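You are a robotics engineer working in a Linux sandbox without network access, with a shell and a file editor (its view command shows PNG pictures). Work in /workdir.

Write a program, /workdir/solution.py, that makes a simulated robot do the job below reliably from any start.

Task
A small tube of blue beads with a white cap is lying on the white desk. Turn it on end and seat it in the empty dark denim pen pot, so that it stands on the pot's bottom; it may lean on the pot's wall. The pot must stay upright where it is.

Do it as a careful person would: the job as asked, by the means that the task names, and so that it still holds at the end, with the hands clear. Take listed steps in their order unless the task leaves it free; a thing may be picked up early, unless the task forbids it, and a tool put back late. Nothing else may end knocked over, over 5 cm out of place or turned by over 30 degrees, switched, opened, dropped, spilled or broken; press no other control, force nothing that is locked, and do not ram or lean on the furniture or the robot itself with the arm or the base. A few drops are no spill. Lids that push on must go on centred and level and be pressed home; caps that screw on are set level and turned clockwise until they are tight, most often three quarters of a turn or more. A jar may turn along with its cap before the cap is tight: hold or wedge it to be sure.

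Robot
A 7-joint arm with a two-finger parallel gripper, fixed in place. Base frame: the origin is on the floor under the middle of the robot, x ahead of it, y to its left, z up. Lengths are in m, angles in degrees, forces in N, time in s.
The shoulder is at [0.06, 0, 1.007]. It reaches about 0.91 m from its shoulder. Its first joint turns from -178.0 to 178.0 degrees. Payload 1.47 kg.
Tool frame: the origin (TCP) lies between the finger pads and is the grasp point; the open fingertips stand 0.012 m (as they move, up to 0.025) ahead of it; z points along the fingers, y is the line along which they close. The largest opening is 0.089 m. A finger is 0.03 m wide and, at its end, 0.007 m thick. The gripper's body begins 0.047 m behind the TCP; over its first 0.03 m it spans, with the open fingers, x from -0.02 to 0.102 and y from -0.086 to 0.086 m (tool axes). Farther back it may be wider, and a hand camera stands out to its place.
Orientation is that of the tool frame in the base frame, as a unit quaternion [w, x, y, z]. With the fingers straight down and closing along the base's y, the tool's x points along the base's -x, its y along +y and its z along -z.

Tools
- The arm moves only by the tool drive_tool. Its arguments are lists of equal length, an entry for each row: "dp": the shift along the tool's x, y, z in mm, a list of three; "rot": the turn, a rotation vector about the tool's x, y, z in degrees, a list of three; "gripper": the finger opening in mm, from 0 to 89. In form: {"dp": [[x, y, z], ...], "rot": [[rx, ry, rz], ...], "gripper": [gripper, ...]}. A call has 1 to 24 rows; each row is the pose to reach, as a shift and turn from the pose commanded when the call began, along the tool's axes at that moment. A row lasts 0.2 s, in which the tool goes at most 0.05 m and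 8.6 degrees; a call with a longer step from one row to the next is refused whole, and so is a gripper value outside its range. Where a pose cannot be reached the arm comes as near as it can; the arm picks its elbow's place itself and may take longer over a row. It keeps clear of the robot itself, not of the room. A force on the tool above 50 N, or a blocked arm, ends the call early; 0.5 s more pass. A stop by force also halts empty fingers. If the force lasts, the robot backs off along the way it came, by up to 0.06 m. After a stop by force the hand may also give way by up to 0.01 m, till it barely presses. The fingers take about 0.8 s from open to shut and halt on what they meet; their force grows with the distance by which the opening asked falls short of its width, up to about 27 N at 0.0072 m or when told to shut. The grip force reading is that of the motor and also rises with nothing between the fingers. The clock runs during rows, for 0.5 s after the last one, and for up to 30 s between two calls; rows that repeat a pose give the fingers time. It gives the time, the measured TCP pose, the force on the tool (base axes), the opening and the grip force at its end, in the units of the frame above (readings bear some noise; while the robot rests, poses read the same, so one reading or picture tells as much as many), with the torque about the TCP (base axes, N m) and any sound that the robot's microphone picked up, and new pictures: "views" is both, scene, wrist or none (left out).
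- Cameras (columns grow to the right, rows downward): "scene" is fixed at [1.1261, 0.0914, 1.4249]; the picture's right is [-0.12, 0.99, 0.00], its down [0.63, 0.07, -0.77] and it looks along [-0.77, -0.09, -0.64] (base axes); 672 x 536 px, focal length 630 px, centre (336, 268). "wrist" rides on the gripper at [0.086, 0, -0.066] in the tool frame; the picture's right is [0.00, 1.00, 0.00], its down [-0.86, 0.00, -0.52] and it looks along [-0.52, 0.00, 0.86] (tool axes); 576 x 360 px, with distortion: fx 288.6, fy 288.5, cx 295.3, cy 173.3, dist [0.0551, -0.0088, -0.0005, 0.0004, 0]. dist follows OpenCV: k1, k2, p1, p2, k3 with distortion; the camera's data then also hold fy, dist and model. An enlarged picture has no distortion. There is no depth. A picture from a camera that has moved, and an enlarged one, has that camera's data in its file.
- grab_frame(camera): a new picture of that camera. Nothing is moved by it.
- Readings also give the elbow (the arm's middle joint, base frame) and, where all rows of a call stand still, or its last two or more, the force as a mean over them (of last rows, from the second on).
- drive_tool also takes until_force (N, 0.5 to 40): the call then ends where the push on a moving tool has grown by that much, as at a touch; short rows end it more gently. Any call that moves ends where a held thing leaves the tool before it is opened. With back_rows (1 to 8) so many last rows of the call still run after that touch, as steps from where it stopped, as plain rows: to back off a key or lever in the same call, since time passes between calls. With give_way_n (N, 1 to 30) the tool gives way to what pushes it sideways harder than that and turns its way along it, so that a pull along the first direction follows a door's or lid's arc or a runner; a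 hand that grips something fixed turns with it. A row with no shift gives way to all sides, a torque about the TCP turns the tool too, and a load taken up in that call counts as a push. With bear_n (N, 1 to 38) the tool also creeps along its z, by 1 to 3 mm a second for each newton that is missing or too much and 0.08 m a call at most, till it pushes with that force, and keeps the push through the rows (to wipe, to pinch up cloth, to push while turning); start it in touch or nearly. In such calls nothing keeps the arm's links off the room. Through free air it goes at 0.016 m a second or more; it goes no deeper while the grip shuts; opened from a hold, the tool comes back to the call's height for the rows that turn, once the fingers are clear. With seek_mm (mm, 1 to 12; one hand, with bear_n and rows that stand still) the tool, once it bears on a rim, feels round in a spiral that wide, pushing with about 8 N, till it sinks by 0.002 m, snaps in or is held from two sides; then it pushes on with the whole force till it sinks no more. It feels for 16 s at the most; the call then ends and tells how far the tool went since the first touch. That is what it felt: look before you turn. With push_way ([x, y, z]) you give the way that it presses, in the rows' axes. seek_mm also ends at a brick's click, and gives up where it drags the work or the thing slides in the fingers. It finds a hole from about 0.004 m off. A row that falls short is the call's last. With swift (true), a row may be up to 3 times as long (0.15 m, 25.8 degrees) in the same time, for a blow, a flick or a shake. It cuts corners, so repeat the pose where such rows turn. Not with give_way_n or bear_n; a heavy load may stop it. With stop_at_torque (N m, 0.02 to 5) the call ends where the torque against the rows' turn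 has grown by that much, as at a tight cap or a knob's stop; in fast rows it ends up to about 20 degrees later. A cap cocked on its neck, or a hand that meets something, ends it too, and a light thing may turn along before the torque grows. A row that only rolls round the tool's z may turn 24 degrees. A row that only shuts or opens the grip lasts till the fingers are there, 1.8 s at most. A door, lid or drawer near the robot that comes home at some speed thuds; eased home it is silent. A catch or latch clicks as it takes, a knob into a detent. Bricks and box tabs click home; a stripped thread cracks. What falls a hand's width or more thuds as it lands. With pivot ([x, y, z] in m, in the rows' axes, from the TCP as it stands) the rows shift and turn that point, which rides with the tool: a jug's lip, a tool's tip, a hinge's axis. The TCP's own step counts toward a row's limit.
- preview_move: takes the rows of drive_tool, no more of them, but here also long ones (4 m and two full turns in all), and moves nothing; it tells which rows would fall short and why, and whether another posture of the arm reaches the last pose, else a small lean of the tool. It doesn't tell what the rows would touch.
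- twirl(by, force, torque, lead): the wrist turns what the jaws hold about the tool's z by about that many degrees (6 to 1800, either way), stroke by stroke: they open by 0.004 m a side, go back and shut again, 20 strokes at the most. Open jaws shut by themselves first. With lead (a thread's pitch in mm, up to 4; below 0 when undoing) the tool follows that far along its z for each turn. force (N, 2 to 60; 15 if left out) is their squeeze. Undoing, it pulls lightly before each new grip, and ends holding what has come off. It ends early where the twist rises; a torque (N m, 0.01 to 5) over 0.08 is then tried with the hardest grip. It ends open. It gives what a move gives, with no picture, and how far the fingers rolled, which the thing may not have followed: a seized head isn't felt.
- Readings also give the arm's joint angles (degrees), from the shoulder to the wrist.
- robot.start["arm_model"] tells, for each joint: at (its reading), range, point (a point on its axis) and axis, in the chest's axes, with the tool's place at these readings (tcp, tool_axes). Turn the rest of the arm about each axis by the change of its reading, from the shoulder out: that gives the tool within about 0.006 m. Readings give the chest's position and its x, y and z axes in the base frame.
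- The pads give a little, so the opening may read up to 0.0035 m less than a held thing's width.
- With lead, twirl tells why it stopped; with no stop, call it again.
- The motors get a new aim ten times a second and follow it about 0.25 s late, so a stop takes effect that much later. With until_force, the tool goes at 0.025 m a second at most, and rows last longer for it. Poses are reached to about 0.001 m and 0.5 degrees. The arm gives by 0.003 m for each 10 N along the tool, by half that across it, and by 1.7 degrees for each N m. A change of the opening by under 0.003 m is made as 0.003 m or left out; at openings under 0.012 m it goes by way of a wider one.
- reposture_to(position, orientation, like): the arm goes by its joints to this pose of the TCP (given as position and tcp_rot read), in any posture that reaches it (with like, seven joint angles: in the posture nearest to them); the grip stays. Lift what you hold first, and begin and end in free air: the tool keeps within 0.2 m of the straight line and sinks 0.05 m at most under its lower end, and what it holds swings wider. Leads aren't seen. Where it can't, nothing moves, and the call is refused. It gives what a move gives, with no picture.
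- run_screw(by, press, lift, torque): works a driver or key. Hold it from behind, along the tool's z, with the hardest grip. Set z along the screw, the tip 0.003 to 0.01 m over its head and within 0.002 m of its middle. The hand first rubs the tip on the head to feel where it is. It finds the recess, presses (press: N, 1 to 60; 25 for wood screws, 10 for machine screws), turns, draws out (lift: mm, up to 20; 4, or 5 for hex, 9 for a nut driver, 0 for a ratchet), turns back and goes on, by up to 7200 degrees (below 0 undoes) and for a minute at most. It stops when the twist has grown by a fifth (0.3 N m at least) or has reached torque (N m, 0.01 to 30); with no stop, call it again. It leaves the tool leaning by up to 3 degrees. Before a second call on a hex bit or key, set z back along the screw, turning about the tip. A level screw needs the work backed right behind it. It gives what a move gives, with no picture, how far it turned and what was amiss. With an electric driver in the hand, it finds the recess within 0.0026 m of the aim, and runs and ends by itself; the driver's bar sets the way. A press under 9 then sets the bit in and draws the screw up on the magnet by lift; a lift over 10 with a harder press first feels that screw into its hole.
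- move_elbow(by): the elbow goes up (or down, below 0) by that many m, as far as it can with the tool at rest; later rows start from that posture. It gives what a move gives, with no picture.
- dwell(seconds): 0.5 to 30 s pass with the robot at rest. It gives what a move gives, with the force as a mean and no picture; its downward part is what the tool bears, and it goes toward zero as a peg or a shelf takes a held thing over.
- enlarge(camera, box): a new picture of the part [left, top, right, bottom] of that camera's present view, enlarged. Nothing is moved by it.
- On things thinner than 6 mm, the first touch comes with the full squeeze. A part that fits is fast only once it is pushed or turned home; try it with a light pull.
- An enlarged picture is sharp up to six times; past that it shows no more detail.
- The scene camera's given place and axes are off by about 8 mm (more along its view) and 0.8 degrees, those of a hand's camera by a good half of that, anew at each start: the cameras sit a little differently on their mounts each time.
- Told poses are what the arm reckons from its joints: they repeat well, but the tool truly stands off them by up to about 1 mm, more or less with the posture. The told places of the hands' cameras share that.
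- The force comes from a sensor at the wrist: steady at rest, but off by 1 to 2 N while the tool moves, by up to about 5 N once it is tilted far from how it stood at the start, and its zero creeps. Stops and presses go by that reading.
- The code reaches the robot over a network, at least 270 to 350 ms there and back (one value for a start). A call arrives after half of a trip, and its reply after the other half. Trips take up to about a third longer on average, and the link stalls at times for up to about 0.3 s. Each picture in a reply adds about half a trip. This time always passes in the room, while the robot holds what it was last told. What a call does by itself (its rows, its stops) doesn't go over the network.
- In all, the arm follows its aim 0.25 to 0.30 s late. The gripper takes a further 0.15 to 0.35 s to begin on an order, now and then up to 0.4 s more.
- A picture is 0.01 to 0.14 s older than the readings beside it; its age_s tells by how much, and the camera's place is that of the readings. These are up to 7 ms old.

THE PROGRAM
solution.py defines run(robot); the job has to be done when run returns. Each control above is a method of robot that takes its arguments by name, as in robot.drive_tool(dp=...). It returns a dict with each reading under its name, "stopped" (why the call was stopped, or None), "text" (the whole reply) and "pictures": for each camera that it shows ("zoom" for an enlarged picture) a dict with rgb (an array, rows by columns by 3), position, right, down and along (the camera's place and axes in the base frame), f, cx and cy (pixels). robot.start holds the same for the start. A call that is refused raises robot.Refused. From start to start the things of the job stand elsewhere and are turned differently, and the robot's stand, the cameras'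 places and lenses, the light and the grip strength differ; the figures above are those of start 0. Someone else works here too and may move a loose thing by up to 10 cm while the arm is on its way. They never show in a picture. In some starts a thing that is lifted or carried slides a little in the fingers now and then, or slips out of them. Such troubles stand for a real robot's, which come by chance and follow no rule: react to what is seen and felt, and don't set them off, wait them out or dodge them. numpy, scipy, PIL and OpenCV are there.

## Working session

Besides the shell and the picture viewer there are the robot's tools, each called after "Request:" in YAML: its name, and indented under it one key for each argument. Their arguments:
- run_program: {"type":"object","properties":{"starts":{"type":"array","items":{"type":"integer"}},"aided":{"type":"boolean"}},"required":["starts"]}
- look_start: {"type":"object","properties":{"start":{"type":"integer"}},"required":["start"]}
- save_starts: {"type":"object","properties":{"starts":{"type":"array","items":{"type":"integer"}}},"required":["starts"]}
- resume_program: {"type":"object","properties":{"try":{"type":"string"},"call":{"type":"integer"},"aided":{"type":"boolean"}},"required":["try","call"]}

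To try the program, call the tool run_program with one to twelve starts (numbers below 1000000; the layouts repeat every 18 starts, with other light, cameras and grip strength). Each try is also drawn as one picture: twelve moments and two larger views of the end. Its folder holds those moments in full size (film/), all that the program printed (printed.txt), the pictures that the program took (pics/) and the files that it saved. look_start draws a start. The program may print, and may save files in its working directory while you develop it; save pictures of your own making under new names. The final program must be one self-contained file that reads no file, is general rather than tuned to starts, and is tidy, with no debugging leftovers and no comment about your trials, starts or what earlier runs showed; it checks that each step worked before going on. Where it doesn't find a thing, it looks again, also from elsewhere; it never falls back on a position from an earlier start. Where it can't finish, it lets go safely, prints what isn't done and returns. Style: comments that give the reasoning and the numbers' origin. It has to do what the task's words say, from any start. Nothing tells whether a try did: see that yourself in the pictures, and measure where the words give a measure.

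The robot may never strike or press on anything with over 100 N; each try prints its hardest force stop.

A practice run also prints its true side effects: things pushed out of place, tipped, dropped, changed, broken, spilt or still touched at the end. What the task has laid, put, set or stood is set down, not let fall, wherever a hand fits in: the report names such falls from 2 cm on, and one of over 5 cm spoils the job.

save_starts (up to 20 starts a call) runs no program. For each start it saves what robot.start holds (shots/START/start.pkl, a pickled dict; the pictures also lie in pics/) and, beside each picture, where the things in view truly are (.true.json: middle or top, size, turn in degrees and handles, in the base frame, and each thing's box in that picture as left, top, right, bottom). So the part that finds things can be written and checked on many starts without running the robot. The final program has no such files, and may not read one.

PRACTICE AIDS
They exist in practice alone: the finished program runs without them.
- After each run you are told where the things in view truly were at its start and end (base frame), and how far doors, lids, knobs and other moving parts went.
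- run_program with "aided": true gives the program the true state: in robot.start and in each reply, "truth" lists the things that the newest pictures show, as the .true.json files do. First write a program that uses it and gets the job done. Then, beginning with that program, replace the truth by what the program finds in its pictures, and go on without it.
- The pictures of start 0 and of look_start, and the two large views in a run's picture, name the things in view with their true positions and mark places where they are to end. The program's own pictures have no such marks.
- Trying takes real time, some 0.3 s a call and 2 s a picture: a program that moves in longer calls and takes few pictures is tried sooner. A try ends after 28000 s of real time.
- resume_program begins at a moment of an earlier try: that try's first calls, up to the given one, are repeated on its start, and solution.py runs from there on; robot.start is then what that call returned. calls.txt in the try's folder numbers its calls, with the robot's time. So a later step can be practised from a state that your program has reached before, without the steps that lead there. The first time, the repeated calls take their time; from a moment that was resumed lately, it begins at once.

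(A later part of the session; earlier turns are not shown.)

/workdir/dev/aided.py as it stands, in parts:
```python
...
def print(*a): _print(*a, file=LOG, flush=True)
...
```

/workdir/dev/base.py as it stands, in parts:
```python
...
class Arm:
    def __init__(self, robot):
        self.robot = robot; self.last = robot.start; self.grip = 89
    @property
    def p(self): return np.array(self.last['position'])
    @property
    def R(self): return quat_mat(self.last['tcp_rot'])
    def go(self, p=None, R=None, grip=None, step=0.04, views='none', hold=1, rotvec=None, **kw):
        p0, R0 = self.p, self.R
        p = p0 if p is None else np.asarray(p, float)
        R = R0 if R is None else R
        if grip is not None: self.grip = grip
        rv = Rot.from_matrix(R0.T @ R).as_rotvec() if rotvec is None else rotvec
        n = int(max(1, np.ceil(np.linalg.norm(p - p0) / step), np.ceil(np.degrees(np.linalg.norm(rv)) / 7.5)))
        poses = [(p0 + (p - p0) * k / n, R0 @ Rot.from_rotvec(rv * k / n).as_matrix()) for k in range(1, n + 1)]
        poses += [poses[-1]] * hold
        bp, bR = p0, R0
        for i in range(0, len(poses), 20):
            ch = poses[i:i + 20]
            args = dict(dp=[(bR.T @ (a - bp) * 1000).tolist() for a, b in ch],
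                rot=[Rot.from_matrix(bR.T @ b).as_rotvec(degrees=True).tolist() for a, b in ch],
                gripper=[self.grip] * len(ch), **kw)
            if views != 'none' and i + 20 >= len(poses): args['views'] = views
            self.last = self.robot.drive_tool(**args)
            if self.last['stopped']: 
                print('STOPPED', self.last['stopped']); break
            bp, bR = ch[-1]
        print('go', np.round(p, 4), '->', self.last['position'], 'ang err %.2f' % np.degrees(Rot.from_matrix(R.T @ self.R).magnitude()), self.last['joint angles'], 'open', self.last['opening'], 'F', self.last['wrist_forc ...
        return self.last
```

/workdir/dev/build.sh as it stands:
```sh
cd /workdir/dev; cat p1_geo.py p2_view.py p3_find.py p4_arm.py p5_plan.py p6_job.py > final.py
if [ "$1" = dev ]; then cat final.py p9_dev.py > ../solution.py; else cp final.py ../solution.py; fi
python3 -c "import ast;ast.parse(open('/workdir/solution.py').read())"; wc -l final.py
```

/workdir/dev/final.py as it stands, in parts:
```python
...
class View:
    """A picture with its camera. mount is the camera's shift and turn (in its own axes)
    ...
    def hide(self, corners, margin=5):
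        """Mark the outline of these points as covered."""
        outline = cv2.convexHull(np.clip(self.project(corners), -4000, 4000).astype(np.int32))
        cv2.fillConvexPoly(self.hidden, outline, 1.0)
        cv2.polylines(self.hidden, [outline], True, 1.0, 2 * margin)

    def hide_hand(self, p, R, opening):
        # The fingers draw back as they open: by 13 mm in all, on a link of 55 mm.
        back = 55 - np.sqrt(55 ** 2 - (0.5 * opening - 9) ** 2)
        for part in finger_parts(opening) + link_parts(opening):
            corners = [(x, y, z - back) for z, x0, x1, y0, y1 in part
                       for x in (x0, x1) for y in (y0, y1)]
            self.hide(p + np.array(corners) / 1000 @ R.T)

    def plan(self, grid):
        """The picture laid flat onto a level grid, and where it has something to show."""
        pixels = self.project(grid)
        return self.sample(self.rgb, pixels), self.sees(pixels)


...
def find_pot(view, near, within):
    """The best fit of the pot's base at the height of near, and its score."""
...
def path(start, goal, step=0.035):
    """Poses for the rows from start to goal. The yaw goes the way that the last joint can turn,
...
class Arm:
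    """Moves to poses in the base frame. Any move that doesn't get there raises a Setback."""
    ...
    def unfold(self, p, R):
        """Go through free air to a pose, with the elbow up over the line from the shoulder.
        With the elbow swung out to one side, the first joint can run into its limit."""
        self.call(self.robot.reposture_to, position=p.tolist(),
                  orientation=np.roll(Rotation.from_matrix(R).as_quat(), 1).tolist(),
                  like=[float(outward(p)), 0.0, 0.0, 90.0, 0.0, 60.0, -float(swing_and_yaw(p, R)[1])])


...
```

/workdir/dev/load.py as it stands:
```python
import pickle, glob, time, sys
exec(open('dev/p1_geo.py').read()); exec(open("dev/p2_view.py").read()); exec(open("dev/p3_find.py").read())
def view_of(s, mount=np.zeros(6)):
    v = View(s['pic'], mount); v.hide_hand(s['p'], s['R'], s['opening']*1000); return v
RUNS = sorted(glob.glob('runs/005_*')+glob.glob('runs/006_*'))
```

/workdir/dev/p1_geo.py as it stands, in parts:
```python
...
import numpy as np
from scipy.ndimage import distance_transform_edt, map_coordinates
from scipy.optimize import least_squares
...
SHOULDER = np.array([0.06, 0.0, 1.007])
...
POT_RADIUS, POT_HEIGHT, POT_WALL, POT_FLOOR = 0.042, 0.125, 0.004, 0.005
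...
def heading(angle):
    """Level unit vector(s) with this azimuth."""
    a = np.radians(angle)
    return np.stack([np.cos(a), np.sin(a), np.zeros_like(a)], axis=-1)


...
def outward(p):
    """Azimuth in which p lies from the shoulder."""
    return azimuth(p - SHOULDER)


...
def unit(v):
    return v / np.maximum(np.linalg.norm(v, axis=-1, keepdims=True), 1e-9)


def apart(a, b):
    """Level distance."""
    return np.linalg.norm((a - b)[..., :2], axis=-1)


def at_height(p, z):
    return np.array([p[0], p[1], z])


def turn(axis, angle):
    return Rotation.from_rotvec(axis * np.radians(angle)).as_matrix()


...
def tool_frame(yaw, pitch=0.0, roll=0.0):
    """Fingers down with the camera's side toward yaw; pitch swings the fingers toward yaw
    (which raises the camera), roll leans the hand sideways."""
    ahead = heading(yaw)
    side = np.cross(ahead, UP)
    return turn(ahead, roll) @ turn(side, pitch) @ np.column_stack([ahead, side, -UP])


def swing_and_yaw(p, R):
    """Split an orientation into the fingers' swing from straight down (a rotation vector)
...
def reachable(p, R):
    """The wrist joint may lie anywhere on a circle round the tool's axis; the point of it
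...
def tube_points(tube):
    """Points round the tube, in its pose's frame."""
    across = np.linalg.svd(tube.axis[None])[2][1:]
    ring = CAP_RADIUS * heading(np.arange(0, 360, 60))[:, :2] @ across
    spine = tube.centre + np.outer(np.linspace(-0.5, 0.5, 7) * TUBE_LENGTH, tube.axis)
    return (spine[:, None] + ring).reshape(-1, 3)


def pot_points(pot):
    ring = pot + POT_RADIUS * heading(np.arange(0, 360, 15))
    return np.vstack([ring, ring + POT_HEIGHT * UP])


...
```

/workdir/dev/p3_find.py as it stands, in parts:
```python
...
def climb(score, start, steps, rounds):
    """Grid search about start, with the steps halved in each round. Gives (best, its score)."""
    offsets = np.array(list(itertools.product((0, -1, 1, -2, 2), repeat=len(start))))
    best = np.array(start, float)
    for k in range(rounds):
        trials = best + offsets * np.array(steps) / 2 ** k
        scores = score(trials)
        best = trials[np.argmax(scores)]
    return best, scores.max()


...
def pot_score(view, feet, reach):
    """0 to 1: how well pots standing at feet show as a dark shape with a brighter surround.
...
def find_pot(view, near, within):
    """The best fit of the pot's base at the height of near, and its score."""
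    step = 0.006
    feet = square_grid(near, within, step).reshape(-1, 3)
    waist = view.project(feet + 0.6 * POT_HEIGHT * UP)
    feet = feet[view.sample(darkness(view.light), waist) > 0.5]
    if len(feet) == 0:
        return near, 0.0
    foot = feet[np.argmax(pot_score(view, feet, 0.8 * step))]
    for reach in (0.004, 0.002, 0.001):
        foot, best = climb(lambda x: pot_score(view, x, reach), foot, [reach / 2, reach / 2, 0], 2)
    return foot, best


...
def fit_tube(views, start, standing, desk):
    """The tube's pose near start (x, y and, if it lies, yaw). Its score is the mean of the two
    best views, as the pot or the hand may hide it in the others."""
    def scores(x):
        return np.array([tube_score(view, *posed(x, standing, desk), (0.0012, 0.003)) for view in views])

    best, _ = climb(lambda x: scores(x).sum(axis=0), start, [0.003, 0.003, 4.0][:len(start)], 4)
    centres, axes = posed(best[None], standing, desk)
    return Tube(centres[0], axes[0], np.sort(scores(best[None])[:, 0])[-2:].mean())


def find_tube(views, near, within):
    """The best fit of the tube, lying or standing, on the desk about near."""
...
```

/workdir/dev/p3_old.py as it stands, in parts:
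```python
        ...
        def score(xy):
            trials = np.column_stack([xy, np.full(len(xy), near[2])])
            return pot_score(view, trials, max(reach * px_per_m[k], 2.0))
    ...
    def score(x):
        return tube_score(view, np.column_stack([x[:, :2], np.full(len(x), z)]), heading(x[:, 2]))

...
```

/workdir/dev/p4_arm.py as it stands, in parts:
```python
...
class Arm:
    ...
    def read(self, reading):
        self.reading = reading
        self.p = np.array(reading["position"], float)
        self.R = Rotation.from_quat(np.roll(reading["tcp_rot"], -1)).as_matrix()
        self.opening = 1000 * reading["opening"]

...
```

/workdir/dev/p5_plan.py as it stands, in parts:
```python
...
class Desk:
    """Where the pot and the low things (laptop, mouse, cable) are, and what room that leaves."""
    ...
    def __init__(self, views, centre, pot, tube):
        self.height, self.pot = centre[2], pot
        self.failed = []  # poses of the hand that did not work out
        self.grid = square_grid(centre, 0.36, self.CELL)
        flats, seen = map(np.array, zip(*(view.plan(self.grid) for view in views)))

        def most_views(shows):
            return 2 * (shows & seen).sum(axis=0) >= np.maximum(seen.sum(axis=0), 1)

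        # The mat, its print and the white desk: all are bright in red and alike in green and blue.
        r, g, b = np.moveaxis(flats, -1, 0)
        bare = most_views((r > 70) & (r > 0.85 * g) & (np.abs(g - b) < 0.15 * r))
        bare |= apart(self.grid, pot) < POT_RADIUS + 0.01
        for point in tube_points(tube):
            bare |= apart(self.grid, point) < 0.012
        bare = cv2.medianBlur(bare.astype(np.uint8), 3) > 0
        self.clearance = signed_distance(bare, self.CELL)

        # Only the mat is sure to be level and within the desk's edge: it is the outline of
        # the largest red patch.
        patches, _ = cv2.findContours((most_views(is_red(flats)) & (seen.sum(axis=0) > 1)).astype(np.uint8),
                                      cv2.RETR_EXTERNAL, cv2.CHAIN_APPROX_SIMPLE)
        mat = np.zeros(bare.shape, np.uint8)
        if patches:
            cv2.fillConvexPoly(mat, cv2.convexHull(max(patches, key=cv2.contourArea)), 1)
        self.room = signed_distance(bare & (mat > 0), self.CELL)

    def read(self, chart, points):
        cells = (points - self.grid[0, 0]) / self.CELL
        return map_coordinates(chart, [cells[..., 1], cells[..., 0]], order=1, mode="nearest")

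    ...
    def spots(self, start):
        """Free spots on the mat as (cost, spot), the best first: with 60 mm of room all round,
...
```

```bash
cd /workdir; grep -v "  pot " runs/007_start17/log.txt | cut -c1-220; echo; grep -v "  pot \|  view" runs/007_start15/log.txt | cut -c1-220
```

```text
UNFOLD [55.3, -3.9, -3.5, 123.6, -0.9, 22.5, 0.8] 4.4 None
  view 0 t=6 p [0.4185 0.455  1.0526] j [ 55  -4  -4 124  -1  22   1]
  view 1 t=13 p [0.3298 0.5065 0.9282] j [  54   12    6  114   14   38 -110]
  view 2 t=19 p [0.3135 0.414  0.9254] j [-14  36  85 159  29 -58 -46]
  view 3 t=24 p [0.3991 0.4368 0.9886] j [ 23  47  69  72 120 -78 -49]
SURVEY desk 0.7439 mount [ 1.6 -0.   0.3] [-0.07  0.08  0.29] pot [0.47   0.519  0.7439] tube [0.3237 0.5708 0.7529] yaw 111 z 0.00 sc 0.74 ERR [-1.3 -0.2  1.9] cpu 10.2
   ! go [0.3237 0.5708 0.9189] at [0.3638 0.496  0.9564] ang 84.0 [51.1, 67.4, 69.9, 26.0, 109.5, -94.7, -132.7] [0.3, -0.2, 0.0] 0.0364 None
   ! take: the arm fell short of its pose
UNFOLD [52.9, -3.2, -1.3, 122.1, -0.1, 23.0, 0.1] 44.1 None
CLEARED [0.4231 0.4589 1.0566]
  view 4 t=49 p [0.2633 0.5245 0.9314] j [  56   10   11  117   13   38 -110]
  view 5 t=55 p [0.2589 0.4303 0.9293] j [  10  -20   59  148  163   20 -148]
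SEARCH False [0.3237 0.57   0.7529] yaw 110 z 0.00 sc 0.73  ERR [-1.3 -1.   1.9] cpu 0.6
  view 6 t=63 p [0.3226 0.5695 0.9188] j [-72 -57 107  76  54  84 108]
  check [0.323  0.5693 0.7529] yaw 111 z 0.00 sc 0.69  ERR [-2.  -1.7  1.9]
  view 7 t=70 p [0.3229 0.5688 0.7915] j [-72 -66 113  83  62  72 104]
  check [0.3226 0.5696 0.7529] yaw 113 z 0.00 sc 0.75  ERR [-2.4 -1.4  1.9]
  touch True lowest 0.7400
TAKE (180.0, 0.0, 0.0, 0.041) open 16.1 held [-0.0004  0.      0.0135] [-1.     -0.      0.0017]
  place (array([0.5557, 0.4166, 0.7664]), 0) cpu 0.6
  touch True lowest 0.7455
LOWER err 4.7 at [0.5564 0.4167 0.7711] force [1.0, 0.2, 0.9]
LETGO [0.5561 0.4164 0.7576] yaw -140 z -0.00 sc 1.00
  view 8 t=104 p [0.542  0.4046 0.9186] j [-91 -26 134 116  91   9 -73]
  check [0.5561 0.4175 0.7529] yaw -142 z 0.00 sc 0.77  ERR [-1.9 -0.5  1.9]
  view 9 t=111 p [0.5422 0.4066 0.7957] j [-93 -46 135 109 129  16 -99]
  check [0.5568 0.416  0.7529] yaw -138 z 0.00 sc 0.73  ERR [-1.2 -2.   1.9]
  touch True lowest 0.7395
TAKE (180.0, 45.0, 0.0, 0.055) open 16.1 held [0.0004 0.     0.0246] [-0.705   0.     -0.7092]
  place (array([0.5628, 0.411 , 0.8027]), -104) cpu 0.3
  touch True lowest 0.7715
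LOWER err -1.8 at [0.5634 0.4114 0.8009] force [0.3, -0.1, 1.0]
LETGO [0.5559 0.4268 0.7832] yaw -18 z 1.00 sc 1.00
  view 10 t=149 p [0.5561 0.4266 0.9198] j [-116  -45  142   68   27   76  -88]
  check [0.5533 0.4339 0.7849] yaw 0 z 1.00 sc 0.47  ERR [-0.7  0.9  1.9]
  view 11 t=153 p [0.553  0.4341 0.8615] j [-116  -49  144   71   28   69  -88]
  check [0.5533 0.4335 0.7849] yaw 0 z 1.00 sc 0.59  ERR [-0.7  0.5  1.9]
TAKE (115.724, 0.0, 0.0, 0.0) open 16.1 held [ 0.0006 -0.      0.0555] [-0.0051  0.     -1.    ]
   ! go [0.5533 0.4332 0.9939] at [0.5538 0.432  0.9438] ang 0.2 [-116.4, -45.8, 140.4, 62.8, 27.3, 79.9, -87.1] [0.2, -0.6, 0.5] 0.0 stopped in row 4: the held thing left the tool; the commanded pose is now the measured
UNFOLD [46.4, -2.9, 5.4, 121.8, 0.4, 23.3, -0.2] 166.7 None
CLEARED [0.4226 0.461  1.0559]
  view 12 t=171 p [0.4795 0.4146 0.9315] j [  40   14    2  111   15   39 -111]
  view 13 t=177 p [0.437  0.3298 0.9308] j [ 154   17 -110  142  164   20 -150]
SEARCH False [0.5545 0.4335 0.7849] yaw 0 z 1.00 sc 0.69  ERR [-2.5  0.5  1.9] cpu 1.8
  view 14 t=183 p [0.5548 0.433  0.9181] j [ 65  48 -43  65  31  78 -89]
  check [0.5557 0.4335 0.7849] yaw 0 z 1.00 sc 0.50  ERR [-1.3  0.5  1.9]
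  view 15 t=187 p [0.5558 0.4332 0.8624] j [ 67  51 -42  70  34  71 -91]
  check [0.5557 0.4339 0.7849] yaw 0 z 1.00 sc 0.60  ERR [-1.3  0.9  1.9]
TAKE (115.724, 0.0, 0.0, 0.0) open 16.1 held [-0.0001  0.      0.0551] [-0.0011 -0.     -1.    ]
  view 16 t=197 p [0.4706 0.5186 0.994 ] j [ 73  51 -50  48  36  92 -14]
  view 17 t=202 p [0.4713 0.5186 0.9021] j [ 79  53 -51  64  39  79 -18]
  touch True lowest 0.8200
LOWER err 0.6 at [0.4711 0.5202 0.8456] force [0.1, -0.4, 1.0]
  view 18 t=220 p [0.4473 0.4895 0.9436] j [107  26 -59 113  47  28 -33]
  view 19 t=222 p [0.4471 0.4896 0.9424] j [107  26 -59 113  47  28 -32]
INPOT False
  view 20 t=227 p [0.402  0.4888 0.9316] j [  90   20  -42  108   33   45 -122]
  view 21 t=232 p [0.3741 0.397  0.9296] j [ 162   15 -108  141  166   19 -153]
  view 22 t=239 p [0.461  0.4106 0.9917] j [ 42  40  18  56 157 -70 -71]
  view 23 t=247 p [0.4469 0.4893 0.9434] j [  29   40   42   74  141  -47 -154]
  area 276
INPOT True
SEARCH True None  cpu 5.4

UNFOLD [33.7, -9.9, -0.1, 130.0, -0.9, 22.0, 1.0] 4.5 None
SURVEY desk 0.7439 mount [ 2.6 -6.   1.3] [-0.07 -0.14  0.44] pot [0.5668 0.3397 0.7439] tube [0.4944 0.4258 0.7529] yaw -158 z 0.00 sc 0.90 ERR [ 0.4 -1.2  1.9] cpu 11.6
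   ! go [0.4777 0.4192 0.9189] at [0.4853 0.3469 0.9556] ang 43.4 [175.5, -54.2, -92.4, 101.0, 93.1, -75.2, -59.6] [0.2, 0.5, -0.2] 0.0356 None
   ! take: the arm fell short of its pose
UNFOLD [-6.0, -16.3, 38.6, 131.4, 23.5, 24.6, -17.1] 41.2 None
CLEARED [0.5038 0.2977 1.0561]
SEARCH False [0.4933 0.4254 0.7529] yaw -158 z 0.00 sc 0.87  ERR [-0.7 -1.6  1.9] cpu 2.2
  check [0.494  0.4261 0.7529] yaw -160 z 0.00 sc 0.84  ERR [ 0.  -0.9  1.9]
   ! check_tube: the tube is not where it was
   ! take: the tube is not where it was
UNFOLD [-6.5, -16.4, 39.3, 131.4, 23.4, 24.5, -16.9] 69.0 None
CLEARED [0.5034 0.2984 1.0555]
SEARCH False [0.4339 0.4261 0.7529] yaw -160 z 0.00 sc 0.88  ERR [-0.1 -1.9  1.9] cpu 2.1
  check [0.4346 0.4265 0.7529] yaw -160 z 0.00 sc 0.84  ERR [ 0.6 -1.5  1.9]
  check [0.4342 0.4265 0.7529] yaw -160 z 0.00 sc 0.87  ERR [ 0.2 -1.5  1.9]
  touch True lowest 0.7406
TAKE (180.0, 45.0, 0.0, 0.055) open 16.0 held [-0.0002 -0.      0.0256] [-0.7103  0.     -0.7039]
  place (array([0.4546, 0.4473, 0.8029]), 73) cpu 0.7
   ! go [0.4546 0.4473 0.8489] at [0.4358 0.4338 0.8479] ang 59.8 [-113.0, -58.1, 176.3, 57.5, 144.7, -67.1, -175.0] [-0.1, 0.9, 0.3] 0.016 None
  touch True lowest 0.7460
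LETGO [0.435  0.4262 0.7571] yaw -160 z -0.00 sc 1.00
UNFOLD [-6.4, -16.7, 39.2, 131.7, 24.4, 24.5, -17.9] 129.2 None
CLEARED [0.5024 0.2982 1.0558]
SEARCH False [0.4356 0.4255 0.7529] yaw -160 z 0.00 sc 0.88  ERR [-0.4 -1.5  1.9] cpu 2.0
  check [0.4364 0.4266 0.7529] yaw -161 z 0.00 sc 0.84  ERR [ 0.4 -0.4  1.9]
  check [0.4367 0.4262 0.7529] yaw -160 z 0.00 sc 0.88  ERR [ 0.7 -0.8  1.9]
  touch True lowest 0.7406
TAKE (180.0, 45.0, 0.0, 0.055) open 16.0 held [-0.      0.      0.0255] [-0.7057 -0.     -0.7085]
  place (array([0.4406, 0.414 , 0.8029]), -149) cpu 0.9
  touch True lowest 0.7718
LOWER err -1.6 at [0.4409 0.4145 0.8013] force [-0.1, 0.2, 0.0]
LETGO [0.4447 0.4321 0.7832] yaw 139 z 1.00 sc 1.00
  check [0.4466 0.4377 0.7849] yaw 0 z 1.00 sc 0.54  ERR [ 0.6 -1.3  1.9]
  check [0.4466 0.4381 0.7849] yaw 0 z 1.00 sc 0.69  ERR [ 0.6 -0.9  1.9]
TAKE (78.186, 0.0, 0.0, 0.0) open 16.0 held [-0.0001  0.      0.0561] [ 0.0025 -0.     -1.    ]
  touch True lowest 0.8191
LOWER err -1.3 at [0.5678 0.3405 0.8447] force [-0.3, 0.3, 0.8]
  area 268
INPOT True
```

View /workdir/runs/007_start17/map.png

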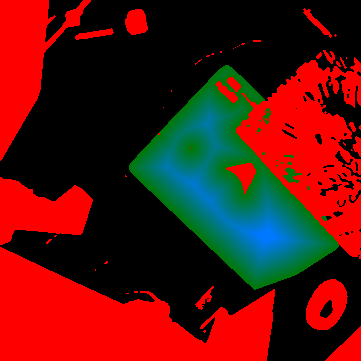

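```bash
cd /workdir; cat > dev/k1.py <<'EOF'
exec(open('dev/load.py').read())
np.set_printoptions(suppress=True, linewidth=200, precision=3)
st=pickle.load(open('shots/0/start.pkl','rb'))
M=st['arm_model']
J=M['joints'] if 'joints' in M else M
if __name__=='__main__':
    print(M)
EOF
python3 dev/k1.py; sed -n 1,12p runs/007_start17/calls.txt | cut -c1-200
```

```text
{'at': [55.58, -25.74, -13.85, 112.83, -5.9, 92.11, -137.2], 'range': [[-175.0, 175.0], [-116.0, 118.0], [-175.0, 175.0], [-3.0, 181.0], [-175.0, 175.0], [-95.0, 178.0], [-175.0, 175.0]], 'point': [[0.06, 0.0, 0.0], [0.06, 0.0, 0.0], [-0.0119, -0.105, 0.2639], [0.0244, -0.0742, 0.2861], [0.2787, 0.1505, 0.3765], [0.2787, 0.1505, 0.3765], [0.3345, 0.2024, 0.2797]], 'axis': [[0.0, 0.0, 1.0], [-0.8249, 0.5653, 0.0], [-0.2455, -0.3582, 0.9008], [-0.6791, 0.7267, 0.1039], [0.7329, 0.6793, 0.0391], [-0.6798, 0.7334, 0.0012], [0.0009, 0.0024, -1.0]], 'slides': [False, False, False, False, False, False, False], 'tcp': [0.3346, 0.2028, 0.1299], 'tool_axes': [[-1.0, -0.0006, -0.0009], [-0.0006, 1.0, 0.0024], [0.0009, 0.0024, -1.0]]}
1 0.2 s grab_frame
2 4.4 s reposture_to
3 5.9 s drive_tool
4 13.2 s drive_tool
5 19.3 s drive_tool
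6 24.4 s drive_tool
7 35.4 s drive_tool
8 36.7 s drive_tool
9 38.2 s drive_tool
10 44.1 s reposture_to
11 49.2 s drive_tool
12 54.7 s drive_tool
```

```bash
cd /workdir; cat > dev/k1.py <<'EOF'
exec(open('dev/load.py').read())
np.set_printoptions(suppress=True, linewidth=200, precision=3)
M=pickle.load(open('shots/0/start.pkl','rb'))['arm_model']
def fk(q):
    R=np.eye(3); t=np.zeros(3); pts=[]
    for i in range(7):
        a=unit(np.array(M['axis'][i])); c=np.array(M['point'][i])
        pts.append(R@c+t+[0,0,1.007])
        Q=turn(a,q[i]-M['at'][i]); t=R@(c-Q@c)+t; R=R@Q
    return R@np.array(M['tcp'])+t+[0,0,1.007], R@np.array(M['tool_axes']).T, pts
def ik(p,R,w=0.02):
    rel=swing_and_yaw(p,R)[1]
    def f(q):
        P,Q,_=fk(q)
        return np.concatenate([1000*(P-p),np.degrees(Rotation.from_matrix(R.T@Q).as_rotvec())*3,[w*q[2]]])
    return least_squares(f,[outward(p),10,0,90,0,70,-rel]).x
if __name__=='__main__':
    for r,z in ((0.55,0.77),(0.65,0.77),(0.55,0.92),(0.65,0.92),(0.48,0.92)):
        for rel,pitch in ((0,0),(0,31),(0,45),(0,62),(30,45),(60,45),(90,45),(135,45),(150,-45),(105,-45),(75,-45)):
            p=at_height(SHOULDER,z)+r*heading(0); R=tool_frame(rel,pitch)
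            if reachable(p,R): print(r,z,rel,pitch,np.round(ik(p,R)).astype(int))
EOF
python3 dev/k1.py
```

```text
0.55 0.77 0 0 [  0  31   0 109   0  40   0]
0.55 0.77 0 31 [  0  27   0 135   0 -13   0]
0.55 0.77 0 45 [  0  34   0 140   0 -38   0]
0.55 0.77 0 62 [  0  47   0 138   0 -67   0]
0.55 0.77 30 45 [-20  39   0 125 -66 -36  21]
0.55 0.77 60 45 [ -12   31    0  117   74   44 -134]
0.55 0.77 90 45 [ -15   41    0   98   49   66 -136]
0.55 0.77 135 45 [ -11   64    0   54   24  100 -150]
0.55 0.77 150 -45 [  20   39    0  125   66  -36 -201]
0.55 0.77 105 -45 [ 14  36   0 109 -60  55 -46]
0.55 0.77 75 -45 [ 15  48   0  85 -39  77 -40]
0.65 0.77 0 0 [ 0 48  0 79  0 53  0]
0.65 0.77 0 31 [  0  38   0 112   0  -2   0]
0.65 0.77 0 45 [  0  42   0 119   0 -26   0]
0.65 0.77 0 62 [  0  52   0 118   0 -53   0]
0.65 0.77 30 45 [-47  56  40 110 -48  -7 -11]
0.65 0.77 60 45 [ -10   45    0   94   67   47 -121]
0.65 0.77 90 45 [ -14   60    0   65   45   74 -124]
0.65 0.77 150 -45 [  47   56  -40  110   48   -7 -169]
0.65 0.77 105 -45 [ 13  51   0  82 -55  60 -58]
0.55 0.92 0 0 [  0  18   0 102   0  60   0]
0.55 0.92 0 31 [  0   4   0 134   0  11   0]
0.55 0.92 0 45 [  0   5   0 144   0 -14   0]
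0.55 0.92 0 62 [  0  15   0 149   0 -46   0]
0.55 0.92 30 45 [  -3    5    0  131   79   23 -102]
0.55 0.92 60 45 [ -13   13    0  118   59   52 -113]
0.55 0.92 90 45 [ -16   27    0   96   44   78 -124]
0.55 0.92 135 45 [ -12   56    0   45   26  116 -143]
0.55 0.92 150 -45 [  3   5   0 131 -79  23 -78]
0.55 0.92 105 -45 [ 16  19   0 108 -51  65 -61]
0.55 0.92 75 -45 [ 16  35   0  82 -37  90 -50]
0.65 0.92 0 0 [ 0 39  0 70  0 71  0]
0.65 0.92 0 31 [  0  20   0 112   0  17   0]
0.65 0.92 0 45 [  0  20   0 122   0  -7   0]
0.65 0.92 0 62 [  0  27   0 128   0 -37   0]
0.65 0.92 30 45 [ -3  21   0 110  69  24 -92]
0.65 0.92 60 45 [ -11   29    0   95   56   54 -105]
0.65 0.92 90 45 [ -15   48    0   63   43   85 -115]
0.65 0.92 150 -45 [  3  21   0 110 -69  24 -88]
0.65 0.92 105 -45 [ 14  37   0  81 -49  69 -70]
0.48 0.92 0 0 [  0   5   0 119   0  56   0]
0.48 0.92 0 31 [  0  -9   0 149   0   9   0]
0.48 0.92 0 45 [  0  -6   0 158   0 -16   0]
0.48 0.92 0 62 [  0   7   0 162   0 -52   0]
0.48 0.92 30 45 [  -3   -8    0  144   82   23 -106]
0.48 0.92 60 45 [ -16    1    0  133   60   52 -117]
0.48 0.92 90 45 [ -18   15    0  113   44   75 -129]
0.48 0.92 135 45 [ -12   35    0   79   23  104 -150]
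0.48 0.92 150 -45 [  3  -8   0 144 -82  23 -74]
0.48 0.92 105 -45 [ 18   8   0 123 -52  64 -57]
0.48 0.92 75 -45 [ 17  22   0 102 -37  85 -45]
```

```bash
cd /workdir; cat dev/final.py > solution.py; cat >> solution.py <<'EOF'

import time
def run(robot):
    arm = Arm(robot)
    print(robot.start['joint angles'], robot.start['elbow'])
    def prev(poses):
        p0, R0 = arm.p, arm.R
        t = time.time()
        r = robot.preview_move(gripper=[36]*len(poses), dp=[(1000 * R0.T @ (p - p0)).tolist() for p, _ in poses],
                      rot=[Rotation.from_matrix(R0.T @ R).as_rotvec(degrees=True).tolist() for _, R in poses])
        print(len(poses), round(time.time() - t, 2), {k: v for k, v in r.items()})
    goal = (np.array([0.3237, 0.5708, 0.9189]), tool_frame(111 + 180))
    poses = path((arm.p, arm.R), goal)
    print(len(poses), swing_and_yaw(arm.p, arm.R)[1], swing_and_yaw(*goal)[1])
    prev(poses[::-2][::-1])
    prev(poses[:3])
    arm.read(robot.move_elbow(by=0.3)); print(arm.reading['joint angles'], arm.reading['elbow'], arm.reading['clock'])
    prev(poses[::-2][::-1])
    arm.unfold(*goal); print(arm.reading['joint angles'], arm.reading['clock'], arm.reading['text'][-300:])
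EOF
```

```text
(no output)
```

Request:
resume_program:
  try: "007_start17"
  call: 6

```text
start 17: the program ran to its end; ended at 33 s after 5 calls; force stops 0; side effects: none; picture: runs/008_start17/film.png
truly, at the start (base frame, m): tube of seed beads middle [0.325, 0.571, 0.751], turned 23.0 degrees; denim pen pot middle [0.471, 0.52, 0.805], turned 176.0 degrees
truly, at the end (base frame, m): tube of seed beads middle [0.325, 0.571, 0.751], turned 23.0 degrees; denim pen pot middle [0.471, 0.52, 0.805], turned 176.0 degrees; laptop cord middle [0.469, 0.733, 0.747]; order slip middle [0.279, 0.8, 0.74], its own corners [[0.147, 0.806, 0.74], [0.223, 0.679, 0.74], [0.411, 0.793, 0.74], [0.335, 0.92, 0.74]], 100% lying open; stapler arm middle [0.218, 0.833, 0.764], turned to -0.0 degrees (shut 0.0, open 7.0); chalk holder middle [0.311, 0.851, 0.75], turned 10.0 degrees; stapler middle [0.232, 0.835, 0.75], turned -80.0 degrees; desk mat middle [0.594, 0.484, 0.741], turned -43.0 degrees; small stitched hoop middle [0.395, 0.933, 0.745], turned 55.0 degrees; laptop lid middle [0.707, 0.602, 0.767], turned to -0.0 degrees (shut 0.0, open 105.0); courier bag middle [0.15, 0.911, 0.759], turned 47.0 degrees; laptop middle [0.707, 0.601, 0.75], turned -47.0 degrees; pin box middle [0.498, 0.954, 0.766], turned -45.0 degrees
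truly, parts that move: laptop lid turns from 0 (shut) to 105 (open) degrees: -0 at the start, -0 to -0 on the way, -0 at the end; stapler arm turns from 0 (shut) to 7 (open) degrees: -0 at the start, -0 to -0 on the way, -0 at the end
[23.4, 47.3, 68.7, 71.8, 120.1, -78.1, -49.2] [0.2501, 0.136, 1.192]
5 -95.02547866757223 -134.20385704697634
3 0.58 {'stopped': None, 'text': 'would fall short: row 2, 3 (row 2: joint 6 at its end (1 is at the shoulder); short by 0.028 m and 5.0 degrees; another posture of the arm reaches the last pose)', 'would fall short': 'row 2, 3 (row 2: joint 6 at its end (1 is at the shoulder); short by 0.028 m and 5.0 degrees; another posture of the arm reaches the last pose)', 'pictures': {}}
3 0.4 {'stopped': None, 'text': 'would fall short: row 3 (row 3: joint 6 at its end (1 is at the shoulder); short by 0.028 m and 5.0 degrees; another posture of the arm reaches the last pose)', 'would fall short': 'row 3 (row 3: joint 6 at its end (1 is at the shoulder); short by 0.028 m and 5.0 degrees; another posture of the arm reaches the last pose)', 'pictures': {}}
[36.0, 36.8, 39.0, 68.8, 143.1, -68.8, -61.0] [0.2089, 0.149, 1.217] 26.9
3 0.47 {'stopped': None, 'text': 'would fall short: row 2, 3 (row 2: the arm is stretched; short by 0.03 m and 6.0 degrees; another posture of the arm reaches the last pose)', 'would fall short': 'row 2, 3 (row 2: the arm is stretched; short by 0.03 m and 6.0 degrees; another posture of the arm reaches the last pose)', 'pictures': {}}
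[65.6, 33.5, -0.5, 78.5, 0.3, 67.7, 134.0] 33.1  -0.566, 0.0]
wrist_force: [-0.1, 0.1, 0.1]
wrist_torque: [-0.02, -0.02, 0.0]
opening: 0.0889
grip_force: 0.0
joint angles: [65.6, 33.5, -0.5, 78.5, 0.3, 67.7, 134.0]
elbow: [0.145, 0.1868, 1.2221]
chest position: [-0.0, -0.0001, 1.007]
chest axes: [[1.0, 0.0, 0.0], [0.0, 1.0, 0.0], [0.0, 0.0, 1.0]]
```

```bash
cd /workdir; cat > dev/load.py <<'EOF'
import pickle, glob, time, sys
exec(open('dev/final.py').read())
np.set_printoptions(suppress=True, linewidth=200, precision=4)
def view_of(s, mount=None):
    v = View(s['pic'], s.get('mount', np.zeros(6)) if mount is None else mount); v.hide_hand(s['p'], s['R'], s['opening']*1000); return v
RUNS = sorted(glob.glob('runs/005_*')+glob.glob('runs/006_*'))
def shots(d): return pickle.load(open(glob.glob('runs/'+d+'*')[0]+'/shots.pkl','rb'))
EOF
cat > dev/sh.py <<'EOF'
# usage: sh.py RUN idx... -> pics/sh.png
exec(open('dev/load.py').read())
cells=[]
S=shots(sys.argv[1])
for k in map(int,sys.argv[2:]):
    v=view_of(S[k]); im=np.clip(v.rgb*1.15,0,255).astype(np.uint8)[...,::-1].copy()
    cv2.putText(im,'%s %d'%(sys.argv[1],k),(3,14),0,0.5,(0,255,255),1); cells.append(im)
cols=min(3,len(cells))
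while len(cells)%cols: cells.append(cells[0]*0)
cv2.imwrite('pics/sh.png',np.vstack([np.hstack(cells[k:k+cols]) for k in range(0,len(cells),cols)]))
EOF
python3 dev/sh.py 007_start17 0 1 3 18 19 23; python3 - <<'EOF'
import os; os.chdir('/workdir')
exec(open('dev/load.py').read())
S=shots('007_start17')
for k in (16,17,18,19,23): print(k, find_pot(view_of(S[k]),np.array([0.47,0.52,0.744]),0.12))
EOF
```

```text
16 (array([0.4712, 0.5188, 0.744 ]), np.float64(0.6243591155744589))
17 (array([0.4707, 0.5195, 0.744 ]), np.float64(0.7725883358084014))
18 (array([0.47 , 0.519, 0.744]), np.float64(0.6177071917035822))
19 (array([0.47  , 0.5188, 0.744 ]), np.float64(0.6275893309226898))
23 (array([0.4705, 0.52  , 0.744 ]), np.float64(0.7617878215728978))
```

View /workdir/pics/sh.png

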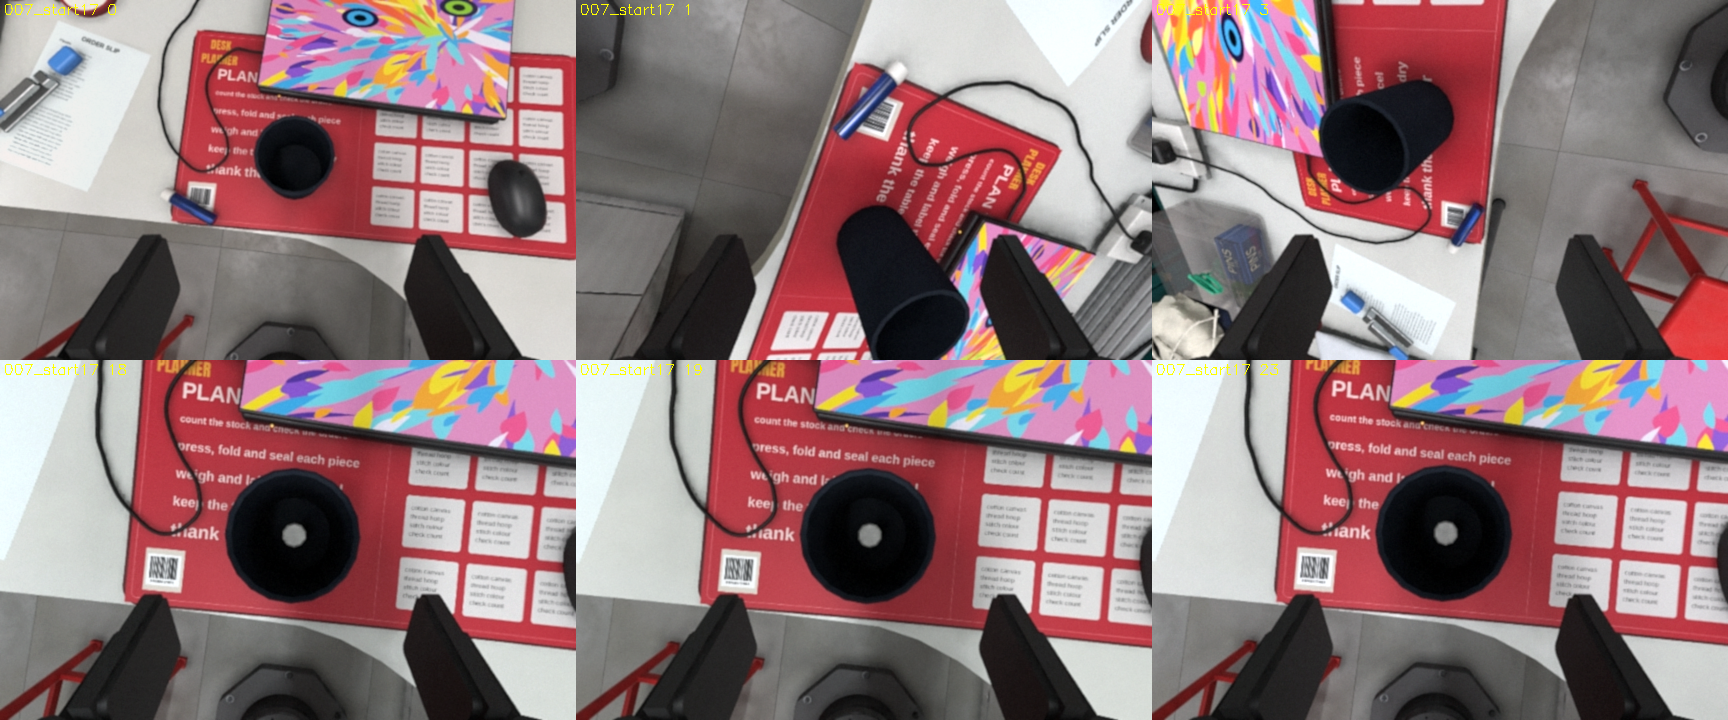

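```bash
cd /workdir; python3 - <<'EOF'
def sub(f,a,b):
    s=open('dev/'+f).read(); assert s.count(a)==1,(f,a,s.count(a)); open('dev/'+f,'w').write(s.replace(a,b))
sub('p3_find.py','''        foot, best = climb(lambda x: pot_score(view, x, reach), foot, [reach / 2, reach / 2, 0], 2)
    return foot, best
''','''        foot = climb(lambda x: pot_score(view, x, reach), foot, [reach / 2, reach / 2, 0], 2)
    return foot, pot_score(view, foot[None], 0.003)[0]  # wide enough for a blurry lens
''')
sub('p3_find.py','''Gives (best, its score)."""''','''"""'''.replace('"""','"""'))
sub('p3_find.py','''in each round. """''','''in each round."""''')
sub('p3_find.py','''        scores = score(trials)
        best = trials[np.argmax(scores)]
    return best, scores.max()
''','''        best = trials[np.argmax(score(trials))]
    return best
''')
sub('p3_find.py','best, _ = climb(','best = climb(')
sub('p5_plan.py','''        self.height, self.pot = centre[2], pot
''','''        self.pot = pot
''')
sub('p5_plan.py','''        r, g, b = np.moveaxis(flats, -1, 0)
        bare = most_views((r > 70) & (r > 0.85 * g) & (np.abs(g - b) < 0.15 * r))
        bare |= apart(self.grid, pot) < POT_RADIUS + 0.01
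        for point in tube_points(tube):
            bare |= apart(self.grid, point) < 0.012
        bare = cv2.medianBlur(bare.astype(np.uint8), 3) > 0
''','''        # The cable is too thin to show black; it is found as a line darker than its sides.
        r, g, b = np.moveaxis(flats, -1, 0)
        plain = (r > 60) & (r > 0.85 * g) & (np.abs(g - b) < 0.15 * r)
        line = r < 0.55 * grey_closing(r, (1, 7, 7))
        bare = most_views(median_filter(plain, (1, 3, 3)) & ~maximum_filter(line, (1, 3, 3)))
        bare |= apart(self.grid, pot) < POT_RADIUS + 0.01
        for point in tube_points(tube):
            bare |= apart(self.grid, point) < 0.012
''')
sub('p5_plan.py','''    def read(self, chart''','''    @property
    def height(self):
        return self.pot[2]

    def read(self, chart''')
sub('p1_geo.py','from scipy.ndimage import distance_transform_edt, map_coordinates','from scipy.ndimage import (distance_transform_edt, grey_closing, map_coordinates, maximum_filter,\n                           median_filter)')
EOF
bash dev/build.sh dev
cat > dev/m1.py <<'EOF'
exec(open('dev/load.py').read())
cal=pickle.load(open('dev/cal.pkl','rb'))
cells=[]
def show(views,pot):
    tube=find_tube(views,pot,0.3)
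    for v in views: v.hide(pot_points(pot))
    c=at_height((pot+tube.centre)/2,pot[2])
    d=Desk(views,c,pot,tube)
    flats,seen=map(np.array,zip(*(v.plan(d.grid) for v in views)))
    im=(flats*seen[...,None]).sum(0)/np.maximum(seen.sum(0),1)[...,None]
    im=np.clip(im,0,255)[...,::-1].copy()
    im[d.clearance<0]=im[d.clearance<0]*0.3+[0,150,150]
    im[np.abs(d.room)<0.0025]=(0,255,0)
    for cost,s in d.spots(tube.centre)[:10]:
        q=((s-d.grid[0,0])/d.CELL).astype(int); cv2.circle(im,(int(q[0]),int(q[1])),2,(255,255,0),-1)
    cells.append(im[::-1].astype(np.uint8))
for r,pot in (('007_start17',[0.47,0.519,0.7439]),('007_start15',[0.5668,0.3397,0.7439])):
    S=shots(r); show([view_of(s,S[5]['mount']) for s in S[:4]],np.array(pot))
for d in RUNS[:6]:
    S=pickle.load(open(d+'/shots.pkl','rb')); m,z=cal[d]
    show([view_of(s,m) for s in S[1:4]],at_height(S[1]['pot'],z))
cv2.imwrite('pics/m1.png',np.vstack([np.hstack(cells[:4]),np.hstack(cells[4:])]))
EOF
python3 dev/m1.py; OMP_NUM_THREADS=1 python3 - <<'EOF'
import os; os.chdir('/workdir')
exec(open('dev/load.py').read())
import collections
cal=pickle.load(open('dev/cal.pkl','rb')); P=collections.defaultdict(list)
for d in RUNS:
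    if 'start17' in d: continue
    S=pickle.load(open(d+'/shots.pkl','rb')); m,z=cal[d]
    for s in S:
        if s['pot'] is not None: pot=s['pot']
        if s['tag'] not in ('survey','hover','low','hover2','low2','overpot','inpot','end'): continue
        f,sc=find_pot(view_of(s,m),at_height(pot+[0.02,-0.03,0],0.742),0.12)
        P[s['tag']].append((1000*apart(f,pot),sc))
for t,a in P.items():
    a=np.array(a); g=a[:,0]<5; print(t,len(a),g.sum(),'good',np.round(np.sort(a[g,1])[:4],2),'bad',np.round(np.sort(a[~g,1])[-3:],2), 'maxerr>0.7', a[a[:,1]>0.7,0].max(initial=0).round(1))
S=shots('007_start17')
for k in (16,17,18,19,23): print(k, find_pot(view_of(S[k]),np.array([0.47,0.52,0.744]),0.12))
EOF
```

```text
1066 final.py
survey 45 45 good [0.8  0.8  0.84 0.84] bad [] maxerr>0.7 3.2
hover 31 24 good [0.34 0.35 0.36 0.4 ] bad [0.2  0.21 0.56] maxerr>0.7 3.1
low 31 0 good [] bad [0.08 0.14 0.17] maxerr>0.7 0.0
hover2 19 13 good [0.4  0.41 0.43 0.48] bad [0.22 0.27 0.34] maxerr>0.7 3.4
low2 19 11 good [0.16 0.17 0.43 0.45] bad [0.2  0.23 0.25] maxerr>0.7 0.0
overpot 14 14 good [0.84 0.85 0.85 0.85] bad [] maxerr>0.7 3.3
inpot 14 14 good [0.89 0.9  0.9  0.9 ] bad [] maxerr>0.7 2.8
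end 14 14 good [0.76 0.77 0.84 0.85] bad [] maxerr>0.7 1.9
16 (array([0.4712, 0.5188, 0.744 ]), np.float64(0.835096875169245))
17 (array([0.4707, 0.5195, 0.744 ]), np.float64(0.933360578748872))
18 (array([0.47 , 0.519, 0.744]), np.float64(0.8609113556480918))
19 (array([0.47  , 0.5188, 0.744 ]), np.float64(0.8598468734439545))
23 (array([0.4705, 0.52  , 0.744 ]), np.float64(0.8718561358992547))
```

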